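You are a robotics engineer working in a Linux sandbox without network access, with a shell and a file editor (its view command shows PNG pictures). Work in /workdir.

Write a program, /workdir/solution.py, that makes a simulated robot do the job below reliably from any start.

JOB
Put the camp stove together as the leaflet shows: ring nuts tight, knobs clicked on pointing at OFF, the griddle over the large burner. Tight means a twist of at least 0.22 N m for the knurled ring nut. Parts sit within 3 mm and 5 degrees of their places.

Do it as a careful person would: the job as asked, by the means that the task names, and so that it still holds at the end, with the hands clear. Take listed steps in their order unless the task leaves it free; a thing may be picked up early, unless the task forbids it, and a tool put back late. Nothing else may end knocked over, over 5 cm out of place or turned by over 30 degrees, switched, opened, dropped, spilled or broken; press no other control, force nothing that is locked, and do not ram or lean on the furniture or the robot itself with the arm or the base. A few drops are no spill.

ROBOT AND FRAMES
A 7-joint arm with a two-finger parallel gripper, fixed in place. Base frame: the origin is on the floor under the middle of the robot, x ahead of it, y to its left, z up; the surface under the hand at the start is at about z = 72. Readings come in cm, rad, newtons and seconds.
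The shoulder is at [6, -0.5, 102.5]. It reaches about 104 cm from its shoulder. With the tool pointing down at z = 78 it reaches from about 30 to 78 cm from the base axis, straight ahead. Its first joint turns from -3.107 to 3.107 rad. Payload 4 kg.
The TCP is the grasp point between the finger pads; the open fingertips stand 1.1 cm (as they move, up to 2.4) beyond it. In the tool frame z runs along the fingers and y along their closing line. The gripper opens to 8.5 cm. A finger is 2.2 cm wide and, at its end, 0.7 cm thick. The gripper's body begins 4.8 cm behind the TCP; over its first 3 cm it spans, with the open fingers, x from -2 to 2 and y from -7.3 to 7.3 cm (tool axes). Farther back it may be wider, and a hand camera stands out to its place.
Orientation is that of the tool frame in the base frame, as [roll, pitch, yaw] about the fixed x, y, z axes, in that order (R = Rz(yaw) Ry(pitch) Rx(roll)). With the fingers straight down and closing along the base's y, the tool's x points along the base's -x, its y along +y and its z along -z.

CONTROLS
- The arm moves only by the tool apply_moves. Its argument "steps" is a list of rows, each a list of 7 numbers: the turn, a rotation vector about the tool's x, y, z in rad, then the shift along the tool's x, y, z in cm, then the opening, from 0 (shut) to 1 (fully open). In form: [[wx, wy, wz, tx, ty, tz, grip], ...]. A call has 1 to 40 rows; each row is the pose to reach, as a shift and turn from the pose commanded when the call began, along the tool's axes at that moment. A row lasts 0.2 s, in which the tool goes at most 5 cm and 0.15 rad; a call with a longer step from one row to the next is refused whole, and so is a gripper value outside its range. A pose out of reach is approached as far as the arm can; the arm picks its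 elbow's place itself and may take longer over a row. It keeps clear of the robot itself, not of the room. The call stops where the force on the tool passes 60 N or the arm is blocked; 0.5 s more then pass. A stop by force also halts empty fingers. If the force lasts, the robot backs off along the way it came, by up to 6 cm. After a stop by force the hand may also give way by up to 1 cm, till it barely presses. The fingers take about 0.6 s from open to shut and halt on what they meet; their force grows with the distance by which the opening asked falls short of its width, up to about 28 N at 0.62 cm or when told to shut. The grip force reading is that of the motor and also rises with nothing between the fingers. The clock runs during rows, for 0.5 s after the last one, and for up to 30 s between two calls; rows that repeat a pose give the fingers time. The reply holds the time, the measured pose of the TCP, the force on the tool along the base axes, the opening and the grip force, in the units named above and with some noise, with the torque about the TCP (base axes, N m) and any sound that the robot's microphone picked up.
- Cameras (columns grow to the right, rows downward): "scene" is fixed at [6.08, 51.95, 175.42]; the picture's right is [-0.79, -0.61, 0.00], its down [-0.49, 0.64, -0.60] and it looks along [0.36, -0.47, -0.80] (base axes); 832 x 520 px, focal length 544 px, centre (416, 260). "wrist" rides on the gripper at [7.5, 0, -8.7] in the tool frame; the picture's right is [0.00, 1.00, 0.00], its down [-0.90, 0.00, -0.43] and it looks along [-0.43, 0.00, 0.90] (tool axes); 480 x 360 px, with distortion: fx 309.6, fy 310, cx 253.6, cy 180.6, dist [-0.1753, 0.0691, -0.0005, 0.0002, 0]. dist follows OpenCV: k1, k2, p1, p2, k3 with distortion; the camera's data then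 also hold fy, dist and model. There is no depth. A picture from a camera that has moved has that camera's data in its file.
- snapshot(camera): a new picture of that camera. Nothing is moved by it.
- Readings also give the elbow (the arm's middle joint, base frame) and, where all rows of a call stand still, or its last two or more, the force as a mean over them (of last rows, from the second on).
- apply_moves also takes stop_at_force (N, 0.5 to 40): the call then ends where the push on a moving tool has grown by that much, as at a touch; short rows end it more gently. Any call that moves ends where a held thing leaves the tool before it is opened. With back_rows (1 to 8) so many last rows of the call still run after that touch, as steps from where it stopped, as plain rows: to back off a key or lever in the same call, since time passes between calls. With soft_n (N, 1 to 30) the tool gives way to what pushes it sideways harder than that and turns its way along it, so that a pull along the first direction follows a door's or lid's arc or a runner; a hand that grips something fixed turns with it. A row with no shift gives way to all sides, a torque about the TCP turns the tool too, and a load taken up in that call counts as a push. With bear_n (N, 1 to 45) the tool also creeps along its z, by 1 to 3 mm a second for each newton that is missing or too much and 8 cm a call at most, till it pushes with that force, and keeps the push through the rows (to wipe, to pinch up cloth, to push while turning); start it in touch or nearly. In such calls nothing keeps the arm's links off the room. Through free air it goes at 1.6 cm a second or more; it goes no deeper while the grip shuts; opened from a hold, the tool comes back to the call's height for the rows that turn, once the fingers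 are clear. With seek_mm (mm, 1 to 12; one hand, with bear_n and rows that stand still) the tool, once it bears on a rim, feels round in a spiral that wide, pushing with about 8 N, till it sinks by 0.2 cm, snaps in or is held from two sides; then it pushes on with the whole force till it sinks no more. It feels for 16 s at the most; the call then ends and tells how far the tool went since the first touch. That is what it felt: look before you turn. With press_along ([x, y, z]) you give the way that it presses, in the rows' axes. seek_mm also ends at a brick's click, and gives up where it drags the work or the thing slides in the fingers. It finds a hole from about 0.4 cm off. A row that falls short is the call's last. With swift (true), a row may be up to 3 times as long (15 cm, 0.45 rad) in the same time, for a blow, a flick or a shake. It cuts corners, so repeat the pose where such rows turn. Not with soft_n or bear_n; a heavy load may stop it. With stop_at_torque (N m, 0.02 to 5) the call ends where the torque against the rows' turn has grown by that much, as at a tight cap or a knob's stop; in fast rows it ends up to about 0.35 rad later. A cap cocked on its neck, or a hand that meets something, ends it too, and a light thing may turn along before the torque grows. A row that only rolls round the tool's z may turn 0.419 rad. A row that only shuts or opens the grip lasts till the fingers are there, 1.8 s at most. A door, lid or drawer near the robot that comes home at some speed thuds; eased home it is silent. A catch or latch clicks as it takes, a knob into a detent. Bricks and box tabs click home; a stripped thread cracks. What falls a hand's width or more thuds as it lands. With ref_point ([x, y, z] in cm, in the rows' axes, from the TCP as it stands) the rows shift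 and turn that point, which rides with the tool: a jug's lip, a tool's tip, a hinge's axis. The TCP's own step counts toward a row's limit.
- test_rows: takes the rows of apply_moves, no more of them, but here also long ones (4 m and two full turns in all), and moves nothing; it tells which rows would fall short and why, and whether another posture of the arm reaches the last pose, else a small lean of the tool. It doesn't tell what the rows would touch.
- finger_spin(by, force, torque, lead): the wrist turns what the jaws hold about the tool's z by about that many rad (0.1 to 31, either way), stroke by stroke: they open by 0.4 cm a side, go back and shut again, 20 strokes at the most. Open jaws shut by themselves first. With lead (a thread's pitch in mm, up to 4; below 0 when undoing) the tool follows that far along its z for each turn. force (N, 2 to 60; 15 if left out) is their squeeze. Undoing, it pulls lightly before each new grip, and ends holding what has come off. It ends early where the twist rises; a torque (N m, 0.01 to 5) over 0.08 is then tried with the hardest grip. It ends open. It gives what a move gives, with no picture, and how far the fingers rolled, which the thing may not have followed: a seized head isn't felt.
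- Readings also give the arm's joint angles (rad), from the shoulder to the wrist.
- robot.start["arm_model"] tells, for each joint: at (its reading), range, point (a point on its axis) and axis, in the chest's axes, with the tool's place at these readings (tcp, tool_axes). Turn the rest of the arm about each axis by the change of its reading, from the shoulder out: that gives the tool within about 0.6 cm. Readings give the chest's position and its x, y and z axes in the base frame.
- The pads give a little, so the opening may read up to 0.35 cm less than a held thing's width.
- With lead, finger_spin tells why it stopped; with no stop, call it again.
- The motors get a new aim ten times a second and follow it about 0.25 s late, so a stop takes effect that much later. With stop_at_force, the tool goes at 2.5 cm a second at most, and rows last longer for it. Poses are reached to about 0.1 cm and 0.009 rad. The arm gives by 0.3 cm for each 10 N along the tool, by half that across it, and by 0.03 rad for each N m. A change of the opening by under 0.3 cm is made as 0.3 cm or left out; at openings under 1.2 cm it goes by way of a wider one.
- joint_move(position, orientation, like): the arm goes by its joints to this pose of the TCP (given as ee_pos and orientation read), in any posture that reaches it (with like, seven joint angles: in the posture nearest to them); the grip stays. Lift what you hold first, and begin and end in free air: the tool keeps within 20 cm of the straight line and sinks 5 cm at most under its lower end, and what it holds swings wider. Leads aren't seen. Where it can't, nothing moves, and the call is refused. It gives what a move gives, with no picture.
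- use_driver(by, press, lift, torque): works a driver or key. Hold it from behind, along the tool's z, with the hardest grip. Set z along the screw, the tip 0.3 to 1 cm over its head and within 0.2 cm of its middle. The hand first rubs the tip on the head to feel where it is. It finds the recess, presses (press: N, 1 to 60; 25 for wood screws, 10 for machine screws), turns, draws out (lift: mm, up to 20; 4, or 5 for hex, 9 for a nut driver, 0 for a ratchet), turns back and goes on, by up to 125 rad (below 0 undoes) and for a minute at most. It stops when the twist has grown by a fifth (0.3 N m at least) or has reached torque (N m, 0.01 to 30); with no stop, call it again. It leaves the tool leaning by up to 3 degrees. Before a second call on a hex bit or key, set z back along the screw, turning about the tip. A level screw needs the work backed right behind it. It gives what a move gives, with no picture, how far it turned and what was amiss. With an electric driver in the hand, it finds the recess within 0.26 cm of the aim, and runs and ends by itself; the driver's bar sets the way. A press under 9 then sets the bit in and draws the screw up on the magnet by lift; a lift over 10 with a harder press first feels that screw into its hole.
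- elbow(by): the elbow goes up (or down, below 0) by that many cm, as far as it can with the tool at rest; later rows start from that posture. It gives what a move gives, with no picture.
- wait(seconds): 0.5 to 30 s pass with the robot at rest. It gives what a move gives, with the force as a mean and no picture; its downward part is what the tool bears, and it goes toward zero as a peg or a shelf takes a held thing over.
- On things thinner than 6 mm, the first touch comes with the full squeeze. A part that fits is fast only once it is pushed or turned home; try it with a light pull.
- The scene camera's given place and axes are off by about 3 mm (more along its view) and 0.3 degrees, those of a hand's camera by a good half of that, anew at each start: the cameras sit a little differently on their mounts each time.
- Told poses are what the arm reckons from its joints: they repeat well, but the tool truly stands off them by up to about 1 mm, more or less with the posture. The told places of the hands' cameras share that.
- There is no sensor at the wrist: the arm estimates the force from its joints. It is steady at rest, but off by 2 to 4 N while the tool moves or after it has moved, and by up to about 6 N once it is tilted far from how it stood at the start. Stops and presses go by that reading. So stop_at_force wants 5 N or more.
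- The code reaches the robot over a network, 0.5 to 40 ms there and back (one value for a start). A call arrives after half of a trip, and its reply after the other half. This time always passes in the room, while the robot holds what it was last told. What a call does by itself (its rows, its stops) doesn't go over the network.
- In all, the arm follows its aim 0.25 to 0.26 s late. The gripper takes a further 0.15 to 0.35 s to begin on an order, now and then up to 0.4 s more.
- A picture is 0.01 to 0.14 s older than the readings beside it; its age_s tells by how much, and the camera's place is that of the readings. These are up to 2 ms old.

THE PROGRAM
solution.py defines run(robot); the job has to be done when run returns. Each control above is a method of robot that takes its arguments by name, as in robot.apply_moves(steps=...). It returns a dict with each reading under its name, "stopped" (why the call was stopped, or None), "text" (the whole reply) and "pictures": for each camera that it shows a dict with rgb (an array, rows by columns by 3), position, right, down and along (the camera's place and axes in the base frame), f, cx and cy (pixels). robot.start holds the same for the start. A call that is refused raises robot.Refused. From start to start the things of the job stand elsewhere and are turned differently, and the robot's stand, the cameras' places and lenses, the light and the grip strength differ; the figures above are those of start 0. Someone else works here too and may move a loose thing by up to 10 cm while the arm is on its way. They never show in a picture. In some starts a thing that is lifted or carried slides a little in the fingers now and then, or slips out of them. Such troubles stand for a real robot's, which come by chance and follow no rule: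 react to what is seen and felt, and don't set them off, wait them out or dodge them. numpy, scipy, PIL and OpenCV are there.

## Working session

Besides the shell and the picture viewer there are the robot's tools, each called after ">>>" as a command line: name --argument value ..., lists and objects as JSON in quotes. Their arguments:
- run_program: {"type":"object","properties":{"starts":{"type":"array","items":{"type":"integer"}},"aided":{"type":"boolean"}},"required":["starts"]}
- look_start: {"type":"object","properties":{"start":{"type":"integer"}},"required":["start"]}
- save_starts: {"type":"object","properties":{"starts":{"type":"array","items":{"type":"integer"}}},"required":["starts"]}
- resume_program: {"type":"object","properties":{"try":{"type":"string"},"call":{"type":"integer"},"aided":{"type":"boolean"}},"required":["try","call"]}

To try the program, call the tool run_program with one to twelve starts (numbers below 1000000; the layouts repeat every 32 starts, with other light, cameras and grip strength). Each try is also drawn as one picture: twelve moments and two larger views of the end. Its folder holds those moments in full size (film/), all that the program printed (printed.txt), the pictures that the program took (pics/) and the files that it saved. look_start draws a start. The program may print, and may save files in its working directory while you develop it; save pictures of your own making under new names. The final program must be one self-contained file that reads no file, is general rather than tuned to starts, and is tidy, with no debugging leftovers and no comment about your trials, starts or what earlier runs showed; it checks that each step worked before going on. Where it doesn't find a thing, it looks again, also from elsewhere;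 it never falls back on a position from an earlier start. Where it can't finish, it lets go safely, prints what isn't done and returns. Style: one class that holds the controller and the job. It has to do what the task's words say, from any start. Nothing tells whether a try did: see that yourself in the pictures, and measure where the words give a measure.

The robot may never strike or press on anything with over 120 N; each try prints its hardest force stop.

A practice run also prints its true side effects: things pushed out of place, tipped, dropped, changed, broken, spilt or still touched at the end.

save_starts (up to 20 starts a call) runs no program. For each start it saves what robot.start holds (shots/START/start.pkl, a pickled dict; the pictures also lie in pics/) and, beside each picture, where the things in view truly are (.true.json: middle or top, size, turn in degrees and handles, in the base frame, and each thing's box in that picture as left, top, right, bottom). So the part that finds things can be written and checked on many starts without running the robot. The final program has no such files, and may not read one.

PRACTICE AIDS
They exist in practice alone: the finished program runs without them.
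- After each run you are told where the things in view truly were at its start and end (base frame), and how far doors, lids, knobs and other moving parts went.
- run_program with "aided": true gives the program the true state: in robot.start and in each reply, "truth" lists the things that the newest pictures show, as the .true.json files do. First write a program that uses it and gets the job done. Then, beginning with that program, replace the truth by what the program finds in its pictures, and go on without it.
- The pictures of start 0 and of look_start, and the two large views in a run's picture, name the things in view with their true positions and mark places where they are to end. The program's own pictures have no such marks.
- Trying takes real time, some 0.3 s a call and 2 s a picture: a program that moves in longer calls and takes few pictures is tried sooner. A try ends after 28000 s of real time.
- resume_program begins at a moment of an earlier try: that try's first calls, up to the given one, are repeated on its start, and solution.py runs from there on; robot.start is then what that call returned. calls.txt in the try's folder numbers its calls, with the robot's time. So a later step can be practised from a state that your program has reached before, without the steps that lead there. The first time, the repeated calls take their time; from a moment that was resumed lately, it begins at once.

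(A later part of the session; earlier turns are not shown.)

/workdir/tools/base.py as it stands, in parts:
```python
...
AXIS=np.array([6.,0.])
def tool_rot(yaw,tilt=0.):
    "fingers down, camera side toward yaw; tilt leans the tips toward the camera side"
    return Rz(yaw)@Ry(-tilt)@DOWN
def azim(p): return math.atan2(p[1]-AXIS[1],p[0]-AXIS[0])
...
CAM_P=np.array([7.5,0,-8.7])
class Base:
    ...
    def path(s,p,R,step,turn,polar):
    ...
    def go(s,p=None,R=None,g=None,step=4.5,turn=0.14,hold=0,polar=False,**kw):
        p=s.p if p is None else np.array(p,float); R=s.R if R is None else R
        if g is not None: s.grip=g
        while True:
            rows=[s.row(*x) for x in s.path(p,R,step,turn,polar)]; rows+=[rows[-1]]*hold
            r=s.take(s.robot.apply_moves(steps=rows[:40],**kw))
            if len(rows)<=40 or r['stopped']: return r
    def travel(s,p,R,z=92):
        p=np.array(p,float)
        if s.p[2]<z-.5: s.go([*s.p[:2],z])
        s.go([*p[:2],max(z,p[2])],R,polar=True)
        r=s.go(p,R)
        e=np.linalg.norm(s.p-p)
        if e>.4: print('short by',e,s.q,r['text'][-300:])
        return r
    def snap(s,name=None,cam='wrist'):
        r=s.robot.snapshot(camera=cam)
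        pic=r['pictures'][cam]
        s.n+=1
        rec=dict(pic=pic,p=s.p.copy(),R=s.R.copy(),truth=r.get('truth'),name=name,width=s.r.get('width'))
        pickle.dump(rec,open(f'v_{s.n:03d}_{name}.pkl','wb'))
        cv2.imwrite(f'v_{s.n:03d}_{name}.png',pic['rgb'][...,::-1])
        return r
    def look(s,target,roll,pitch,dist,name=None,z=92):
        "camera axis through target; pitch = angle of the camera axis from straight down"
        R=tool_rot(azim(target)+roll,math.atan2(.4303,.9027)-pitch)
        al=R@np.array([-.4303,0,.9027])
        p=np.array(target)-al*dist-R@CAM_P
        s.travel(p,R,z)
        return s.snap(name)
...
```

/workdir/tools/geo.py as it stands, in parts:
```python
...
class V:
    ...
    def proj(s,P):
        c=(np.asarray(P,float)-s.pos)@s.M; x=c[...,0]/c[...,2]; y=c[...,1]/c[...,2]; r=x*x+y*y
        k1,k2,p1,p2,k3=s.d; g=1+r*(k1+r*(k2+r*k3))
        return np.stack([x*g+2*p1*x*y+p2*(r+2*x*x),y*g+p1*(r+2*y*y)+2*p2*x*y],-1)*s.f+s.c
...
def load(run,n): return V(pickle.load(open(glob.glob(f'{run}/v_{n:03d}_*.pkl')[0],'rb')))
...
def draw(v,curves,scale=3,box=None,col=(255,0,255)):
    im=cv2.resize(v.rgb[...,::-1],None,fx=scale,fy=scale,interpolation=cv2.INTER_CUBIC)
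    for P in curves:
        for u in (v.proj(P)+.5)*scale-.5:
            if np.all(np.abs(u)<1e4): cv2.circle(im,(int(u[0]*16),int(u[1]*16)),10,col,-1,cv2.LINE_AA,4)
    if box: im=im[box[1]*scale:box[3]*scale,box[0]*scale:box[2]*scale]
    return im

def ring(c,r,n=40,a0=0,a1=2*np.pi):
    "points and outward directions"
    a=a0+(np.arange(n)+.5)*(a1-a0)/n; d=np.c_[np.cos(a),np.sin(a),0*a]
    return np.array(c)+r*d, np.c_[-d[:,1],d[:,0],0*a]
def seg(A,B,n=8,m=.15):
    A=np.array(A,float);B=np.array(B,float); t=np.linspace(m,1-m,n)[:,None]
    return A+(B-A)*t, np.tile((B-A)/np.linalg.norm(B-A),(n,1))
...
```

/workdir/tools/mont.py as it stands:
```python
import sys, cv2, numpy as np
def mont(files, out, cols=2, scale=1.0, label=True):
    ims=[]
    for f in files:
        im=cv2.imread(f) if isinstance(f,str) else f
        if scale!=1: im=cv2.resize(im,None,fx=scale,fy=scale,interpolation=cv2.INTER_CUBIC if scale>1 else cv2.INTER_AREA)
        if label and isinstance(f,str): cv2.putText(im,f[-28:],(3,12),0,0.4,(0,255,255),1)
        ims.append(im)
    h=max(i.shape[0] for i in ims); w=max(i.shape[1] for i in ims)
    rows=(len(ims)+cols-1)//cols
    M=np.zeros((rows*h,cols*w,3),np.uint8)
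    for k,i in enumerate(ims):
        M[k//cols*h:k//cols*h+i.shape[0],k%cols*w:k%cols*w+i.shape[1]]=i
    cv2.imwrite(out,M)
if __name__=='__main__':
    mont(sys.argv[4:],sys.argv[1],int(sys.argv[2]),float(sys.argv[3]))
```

View /workdir/tmp/b.png

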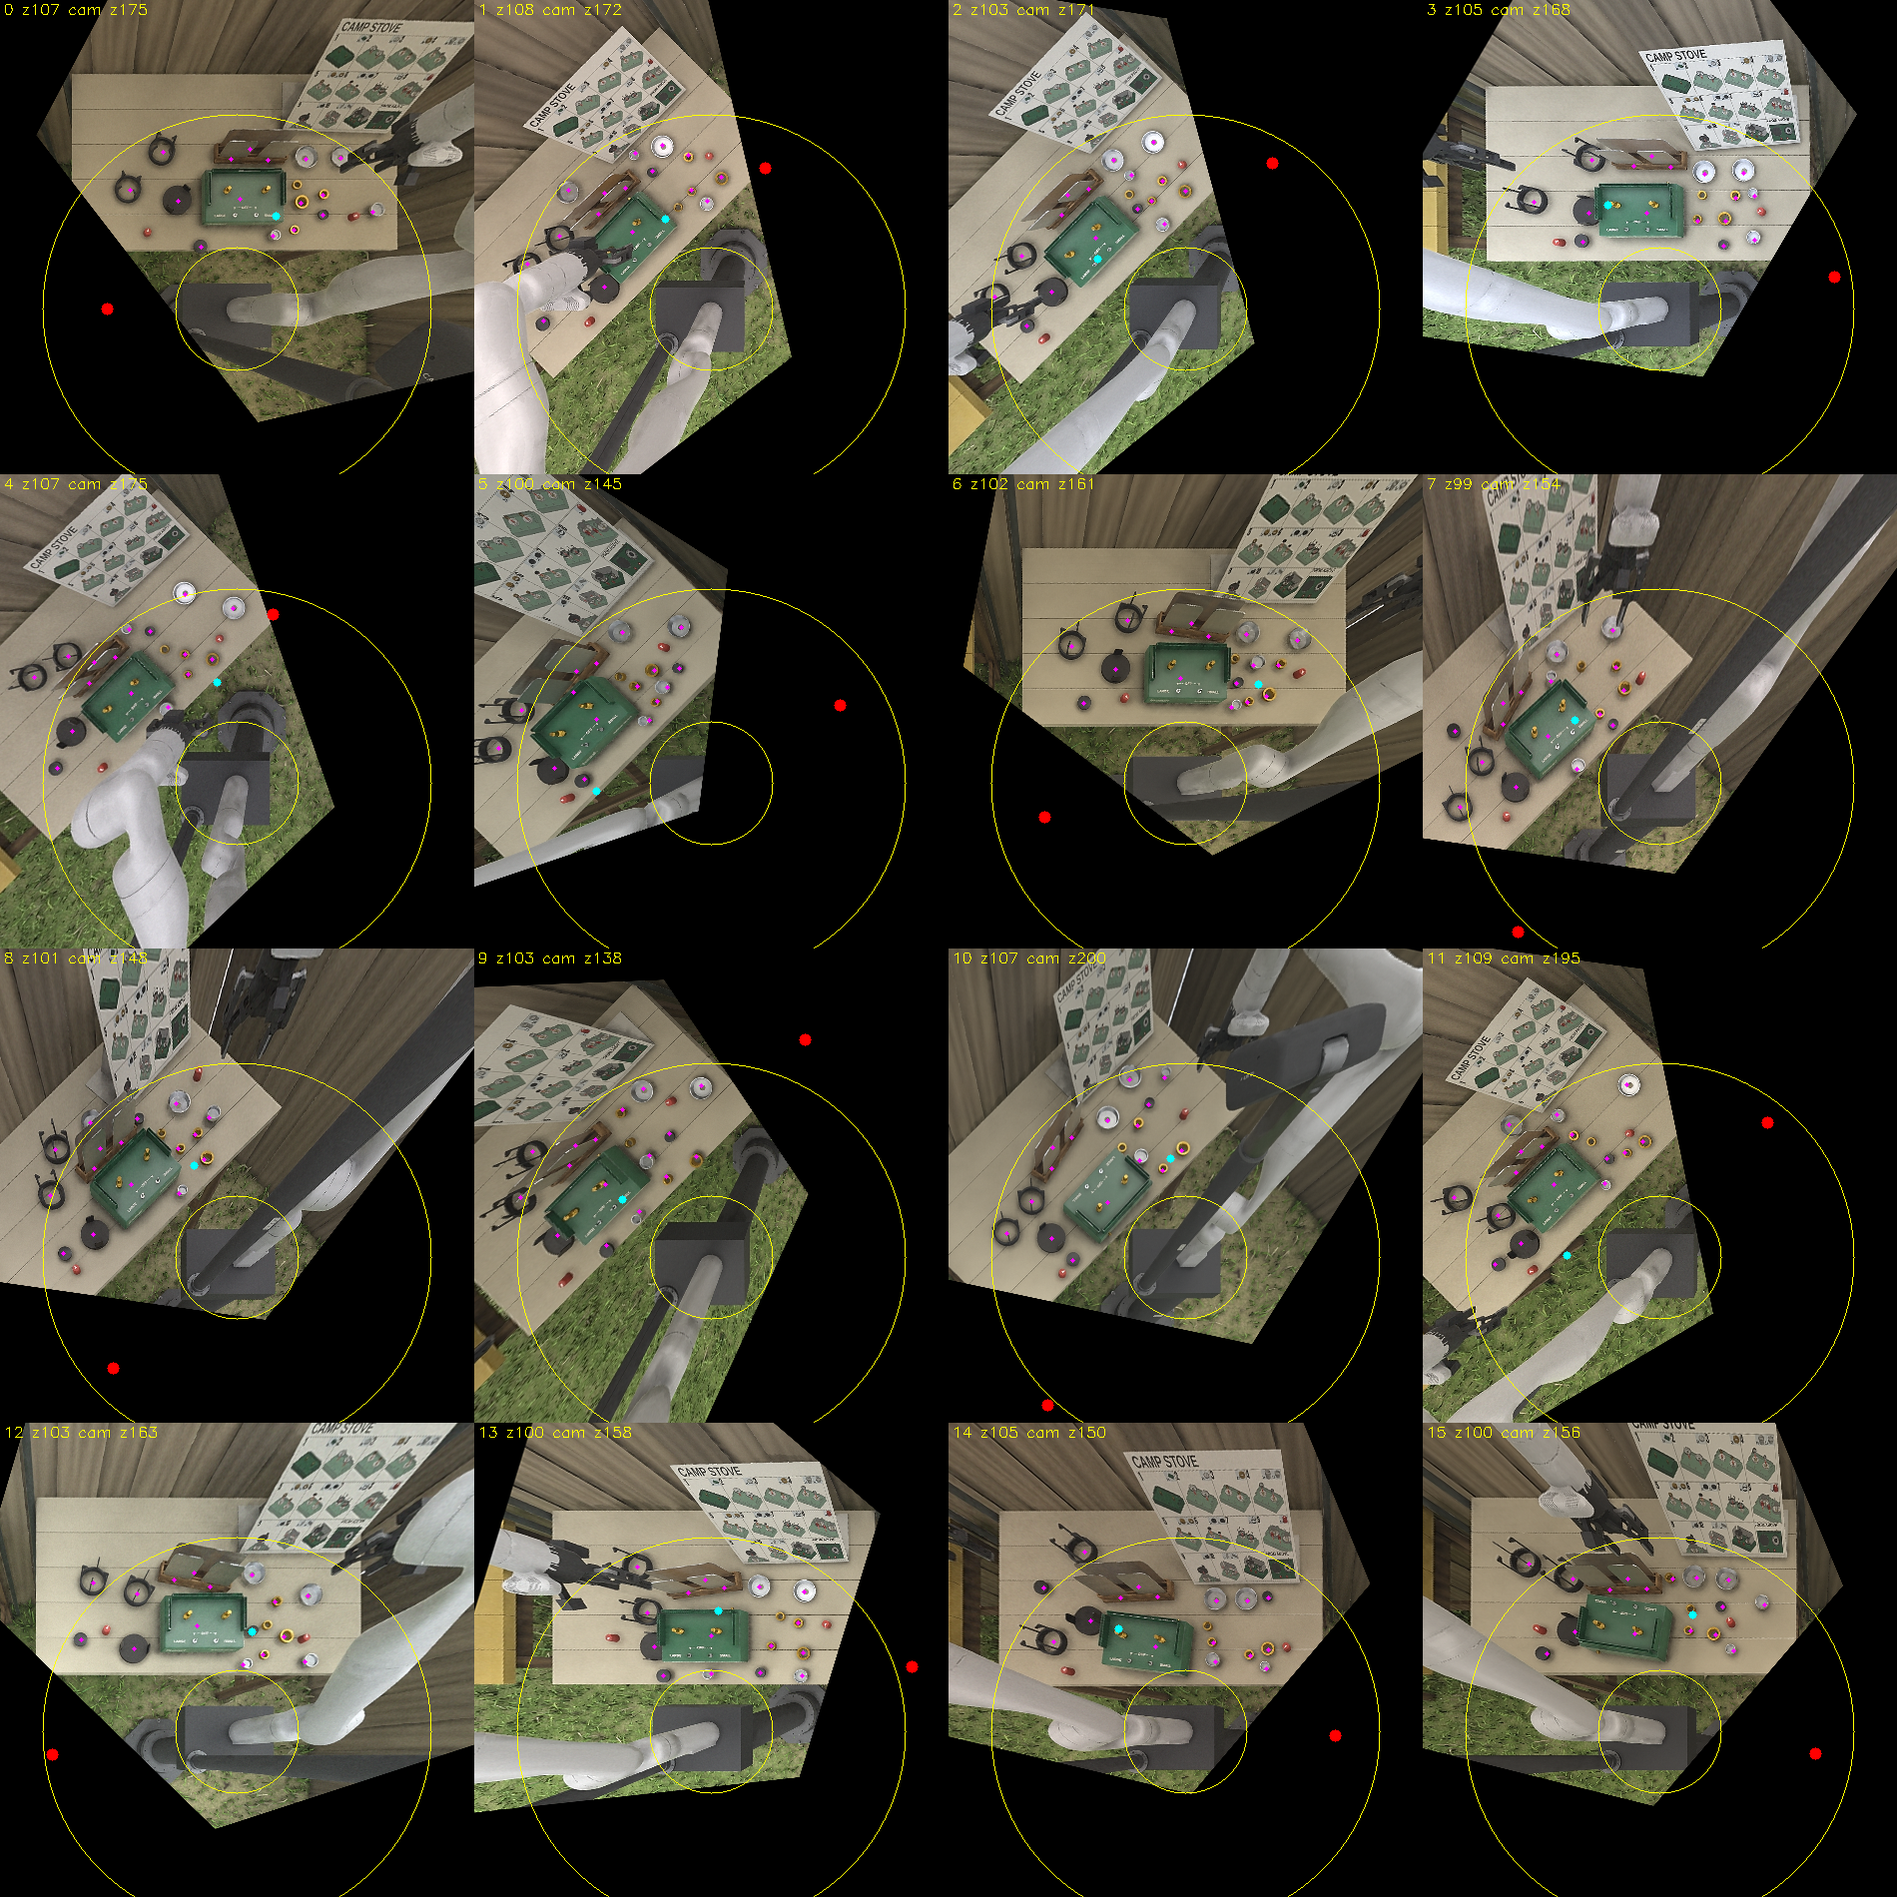

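View /workdir/tmp/a.png

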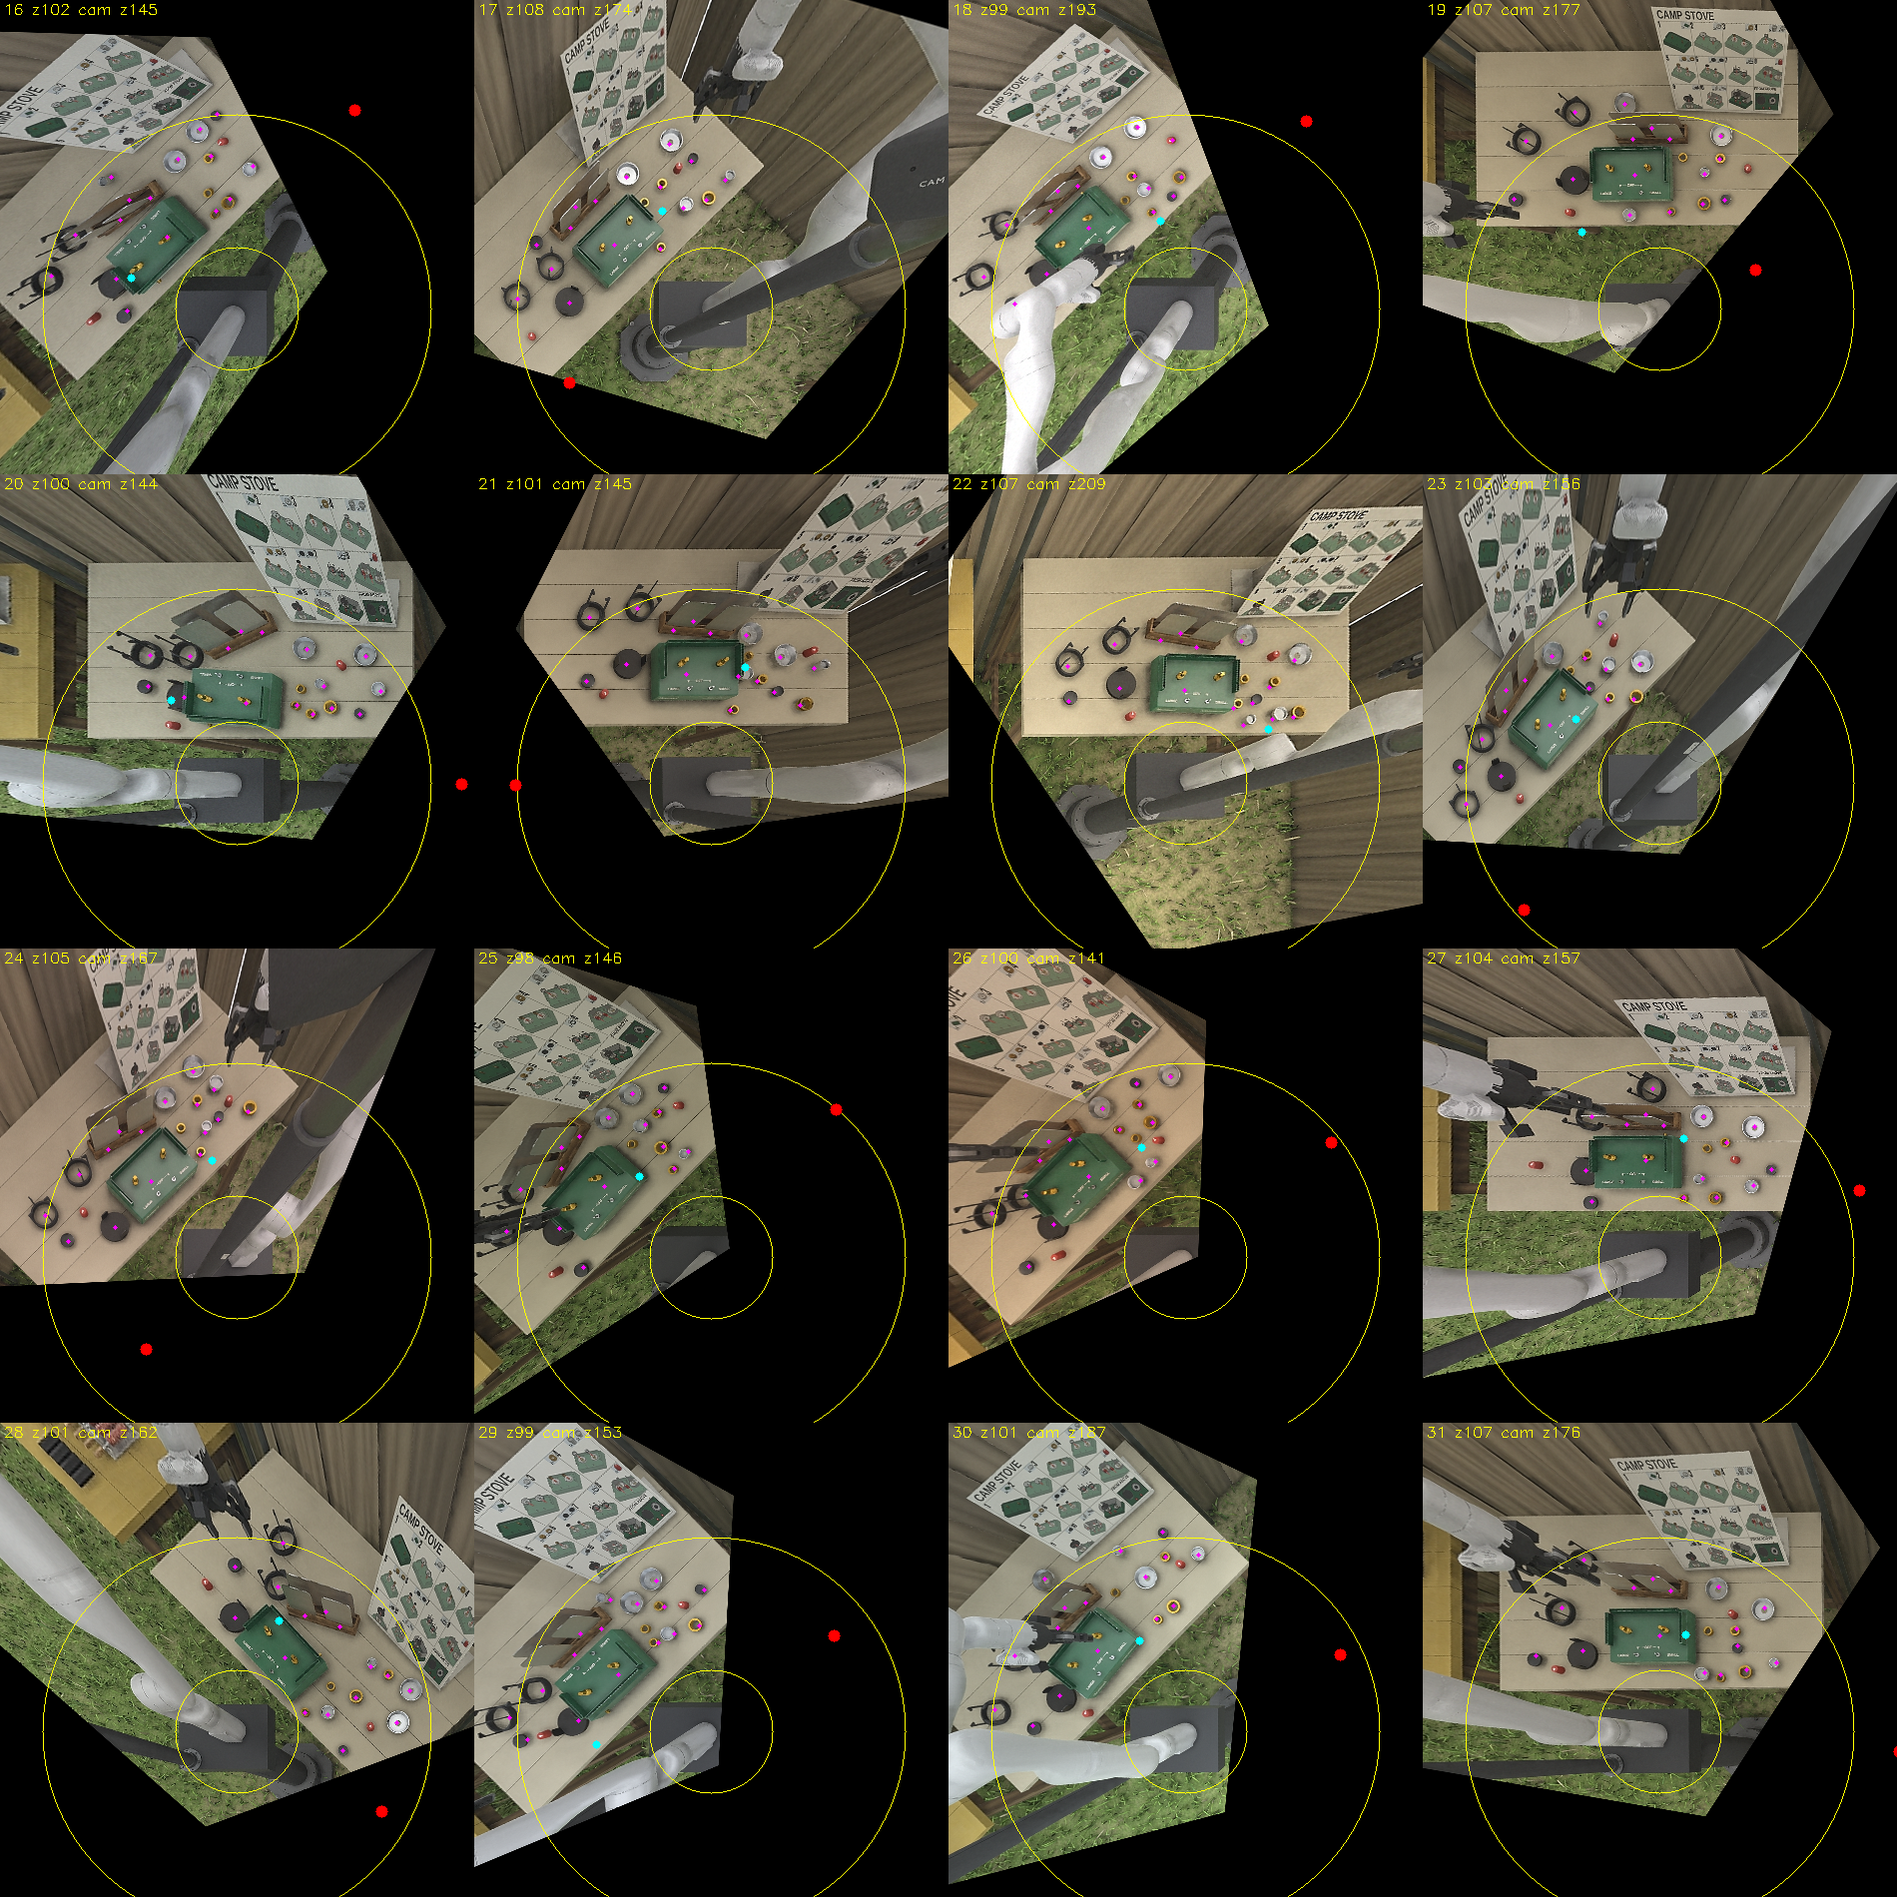

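```bash
cd /workdir && grep -n -i "spin\|stroke" runs/007_start3/printed.txt | cut -c1-700; grep -n finger_spin -B1 runs/007_start3/calls.txt; cat tools/ex4.py
```

```text
43:spin t 180.5 p [45.46, 12.18, 80.57] o [-3.129, 0.004, -0.935] F [2.1, 0.1, 0.0] T [0.24, 0.26, -0.06] w 5.03 0.0 stop None {'mean force': [2.15, 0.02, 0.17], 'fingers rolled': 12.008, 'strokes': 6}
57:strokes: 6
59:spin t 230.6 p [45.43, 12.24, 80.36] o [3.138, 0.01, 2.775] F [0.2, 1.9, 1.0] T [-0.12, 0.11, -0.07] w 5.0 0.0 stop None {'mean force': [0.2, 2.11, 0.98], 'fingers rolled': 12.008, 'strokes': 5}
73:strokes: 5
75:spin t 290.1 p [45.45, 12.27, 80.12] o [-3.124, 0.012, -2.939] F [1.2, 0.8, 0.1] T [-0.07, 0.09, -0.08] w 4.88 0.0 stop None {'mean force': [1.24, 0.7, 0.05], 'fingers rolled': 12.008, 'strokes': 5}
89:strokes: 5
91:spin t 315.2 p [45.48, 12.19, 80.04] o [3.14, -0.024, -0.513] F [1.1, 0.3, 0.7] T [0.23, 0.15, 0.07] w 4.88 0.1 stop the twist at the wrist rose to the torque asked for {'mean force': [0.99, 0.45, 0.92], 'fingers rolled': 1.641, 'strokes': 3}
105:strokes: 3
103-103 120.8 s snapshot
104:104 180.5 s finger_spin
105-105 180.5 s snapshot
106:106 230.6 s finger_spin
107-107 230.7 s snapshot
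108:108 290.1 s finger_spin
109-109 290.1 s snapshot
110:110 315.2 s finger_spin
def run(robot):
    b=Base(robot)
    O=np.array([43.95,4.97,77.0]); X=np.array([0,-1.,0]); Y=np.array([1.,0,0]); Z=np.array([0,0,1.])
    posts=[O-7.2*X+1.5*Y,O+7.2*X+1.5*Y]
    p=posts[1]+Z*10; R=tool_rot(-1.5)
    b.travel(p,R)
    for k in range(3):
        b.settle(p,R,5,0,True)
        q=p-Z*3; b.go(q,R,step=.3); print('down',b.err(q,R))
        q=p-Z*3.5; b.go(q,R,step=.1); print('down',b.err(q,R))
        p=p+[.5,-.3,0]; b.go(p,R)
    for c,post in (((59.85,-18.3,72),posts[0]),((60.44,-33.92,72),posts[1])):
        c=np.array(c); a=azim(c); t=math.radians(23)
        Rg=tool_rot(a+math.pi/2)@Rx(t)
        print('tool z',Rg[:,2])
        if Rg[:2,2]@np.array([math.cos(a),math.sin(a)])<0: Rg=tool_rot(a+math.pi/2)@Rx(-t)
        u=np.array([math.cos(a),math.sin(a),0])
        tp=c-u*3.87+Z*.62
        pg=tp-Rg[:,2]*2.4
        b.grip=1.3/8.5
        b.travel(pg-Rg[:,2]*6,Rg,z=88); b.snap('bowl_pre')
        b.go(pg-Rg[:,2]*1.5,Rg,step=2); b.settle(pg-Rg[:,2]*1.5,Rg)
        b.go(pg,Rg,step=.3,stop_at_force=6); b.say('at bowl'); b.snap('bowl_at')
        b.go(g=0); b.say('closed'); b.snap('bowl_closed')
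        Rrel=b.R.T; prel=b.R.T@(c-b.p)
        b.go(b.p+Z*3,b.R,step=1); b.say('lifted'); r=b.snap('bowl_held'); b.snap('bowl_held','scene')
        print([x for x in r['truth'] if 'bowl' in x['name']])
        R=Rz(-a+.0)@Rg
        p=post-R@prel
        b.travel(p+Z*4.5,R,z=88); b.settle(p+Z*4.5,R); r=b.snap('bowl_over')
        print([x for x in r['truth'] if 'bowl' in x['name']])
        b.go(p-Z*.3,R,step=.3,stop_at_force=6); b.say('bowl down'); print(b.err(p,R)); b.snap('bowl_down')
        b.go(g=1.3/8.5); b.go(b.p-b.R[:,2]*5,b.R,step=1); r=b.snap('bowl_left')
        print([x for x in r['truth'] if 'bowl' in x['name']])
    c=np.array([41.25,-15.33,72]); R=tool_rot(-1.5); post=posts[0]
    b.grip=4.8/8.5
    pg=c+Z*(tip(3.4)+.25)
    b.travel(pg+Z*1.5,R,z=88); b.settle(pg+Z*1.5,R); b.go(pg,R,step=.5); b.go(g=0); b.say('nut'); prel=b.R.T@(c-b.p)
    p=post-R@prel*[1,1,1]
    b.travel(p+Z*4,R,z=86); b.settle(p+Z*4,R); b.snap('nut_over')
    b.go(p,R,step=.2,stop_at_force=5); b.say('nut down'); print(b.err(p,R)); b.snap('nut_down')
    for i in range(4):
        r=b.take(robot.finger_spin(by=12,force=20,torque=.3,lead=1.5)); b.say('spin'); print(r['text']); r=b.snap('spun')
        print([x for x in r['truth'] if 'nut' in x['name']])
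```

```bash
cd /workdir && cat > tools/handbox.py <<'E'
import sys; sys.path.insert(0,'tools')
from geo import *
from mont import mont
ims=[]
def box(x0,x1,y0,y1,z0,z1):
    c=[(x,y,z) for x in (x0,x1) for y in (y0,y1) for z in (z0,z1)]
    return [seg(a,b,25,0)[0] for i,a in enumerate(c) for b in c[i+1:] if sum(u!=w for u,w in zip(a,b))==1]
for s in (0,2,4,7,13,15,17,27):
    st=pickle.load(open(f'shots/{s}/start.pkl','rb'))
    v=V(dict(pic=st['pictures']['scene']))
    p=np.array(st['ee_pos']);R=Rot.from_euler('xyz',st['orientation']).as_matrix()
    cur=box(-2,2,-7.3,7.3,-7.8,-4.8)+box(5.5,9.5,-5,5,-12.5,-7.5)+[ring((0,0,z),4.7,50)[0] for z in (-14,-20)]
    cur=[c@R.T+p for c in cur]
    u=v.proj(p+R@[2,0,-8]).astype(int)
    im=draw(v,cur,3); im=cv2.copyMakeBorder(im,300,300,300,300,0)
    ims.append(im[u[1]*3+60:u[1]*3+540,u[0]*3+60:u[0]*3+540])
mont(ims,'tmp/a.png',4)
E
python3 tools/handbox.py
```

```text
(no output)
```

View /workdir/tmp/a.png

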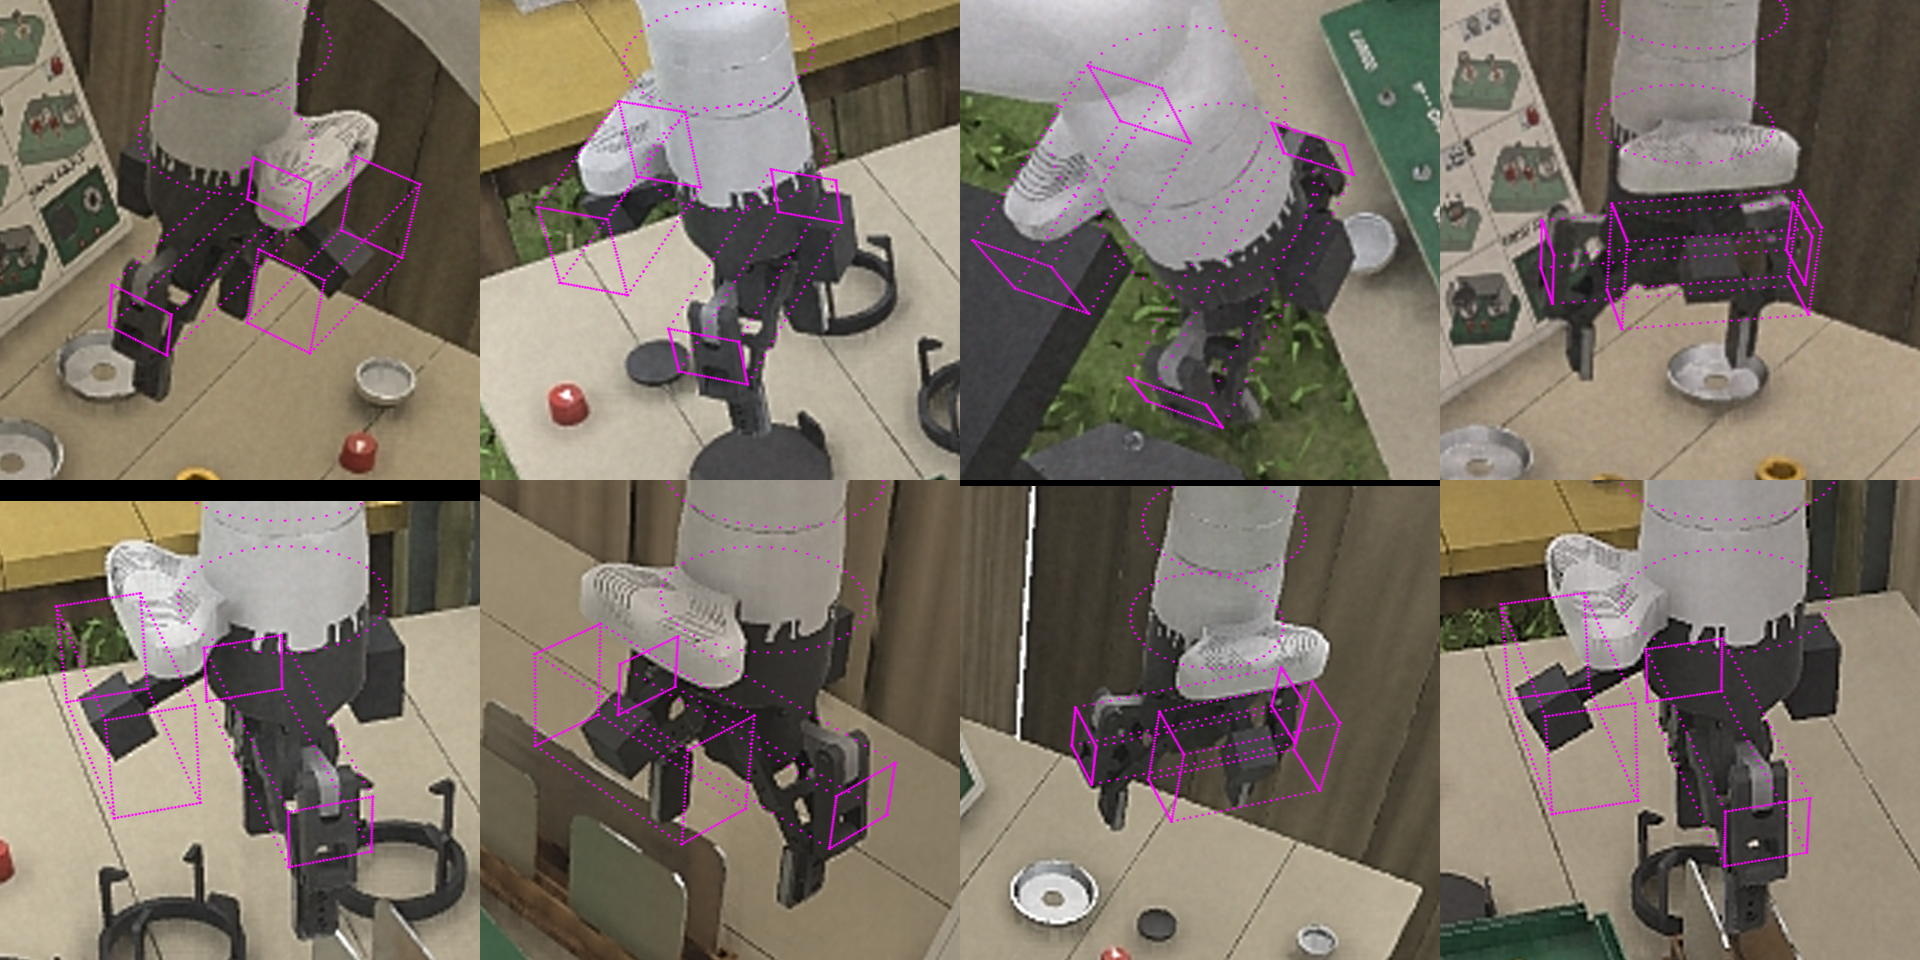

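```bash
cd /workdir && cat > tools/ex6.py <<'E'
def run(robot):
    b=Base(robot); b.grip=1.
    t0=time.time()
    a0=azim(b.p)
    b.go([*b.p[:2],113])
    seen={}
    az=np.radians(np.arange(-84,85,28))
    if a0>0: az=az[::-1]
    for a in az:
        R=tool_rot(a,math.radians(25.5+12))
        cam=np.array([6+40*math.cos(a),40*math.sin(a),126])
        b.go(cam-R@CAM_P,R,polar=True,hold=1); r=b.snap('sweep')
        for x in r['truth']:
            seen[(x['name'],round(x['centre'][0]/2),round(x['centre'][1]/2))]=x
    b.snap('scene','scene')
    print('sweep',b.r['time'],time.time()-t0,[k[0] for k in seen])
    st=[x for x in seen.values() if 'body' in x['name']][0]
    c=np.array([*st['centre'][:2],77.])
    for roll,pitch,d in ((0,0,32),(-1.9,.3,26),(-.6,.45,26),(.6,0,22),(1.9,.3,26)):
        b.look(c,roll,pitch,d,'stove',z=95)
    rng=np.random.default_rng(int(abs(c[0]*1000)))
    th=[x for x in seen.values() if 'body' not in x['name'] and 'shield' not in x['name']]
    th=[th[i] for i in rng.permutation(len(th))[:7]]+[x for x in seen.values() if 'long' in x['name']][:1]
    th.sort(key=lambda x:azim(x['centre']))
    for x in th:
        c=np.array([*x['centre'][:2],x['foot_top_z'][1]+11]); r=np.linalg.norm(c[:2]-AXIS)
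        if r>66: c[:2]=AXIS+(c[:2]-AXIS)*66/r
        if r<32: c[:2]=AXIS+(c[:2]-AXIS)*32/r
        if r>60 or azim(c)<-1: c[2]=max(c[2],92)
        R=tool_rot(azim(c)+rng.choice([-1,1])*rng.uniform(1.6 if r>58 else 0,2.4))
        b.travel(c,R,z=95); b.snap('part')
    print('done',b.r['time'],time.time()-t0)
E
cat tools/base.py tools/ex6.py > solution.py
```

```text
(no output)
```

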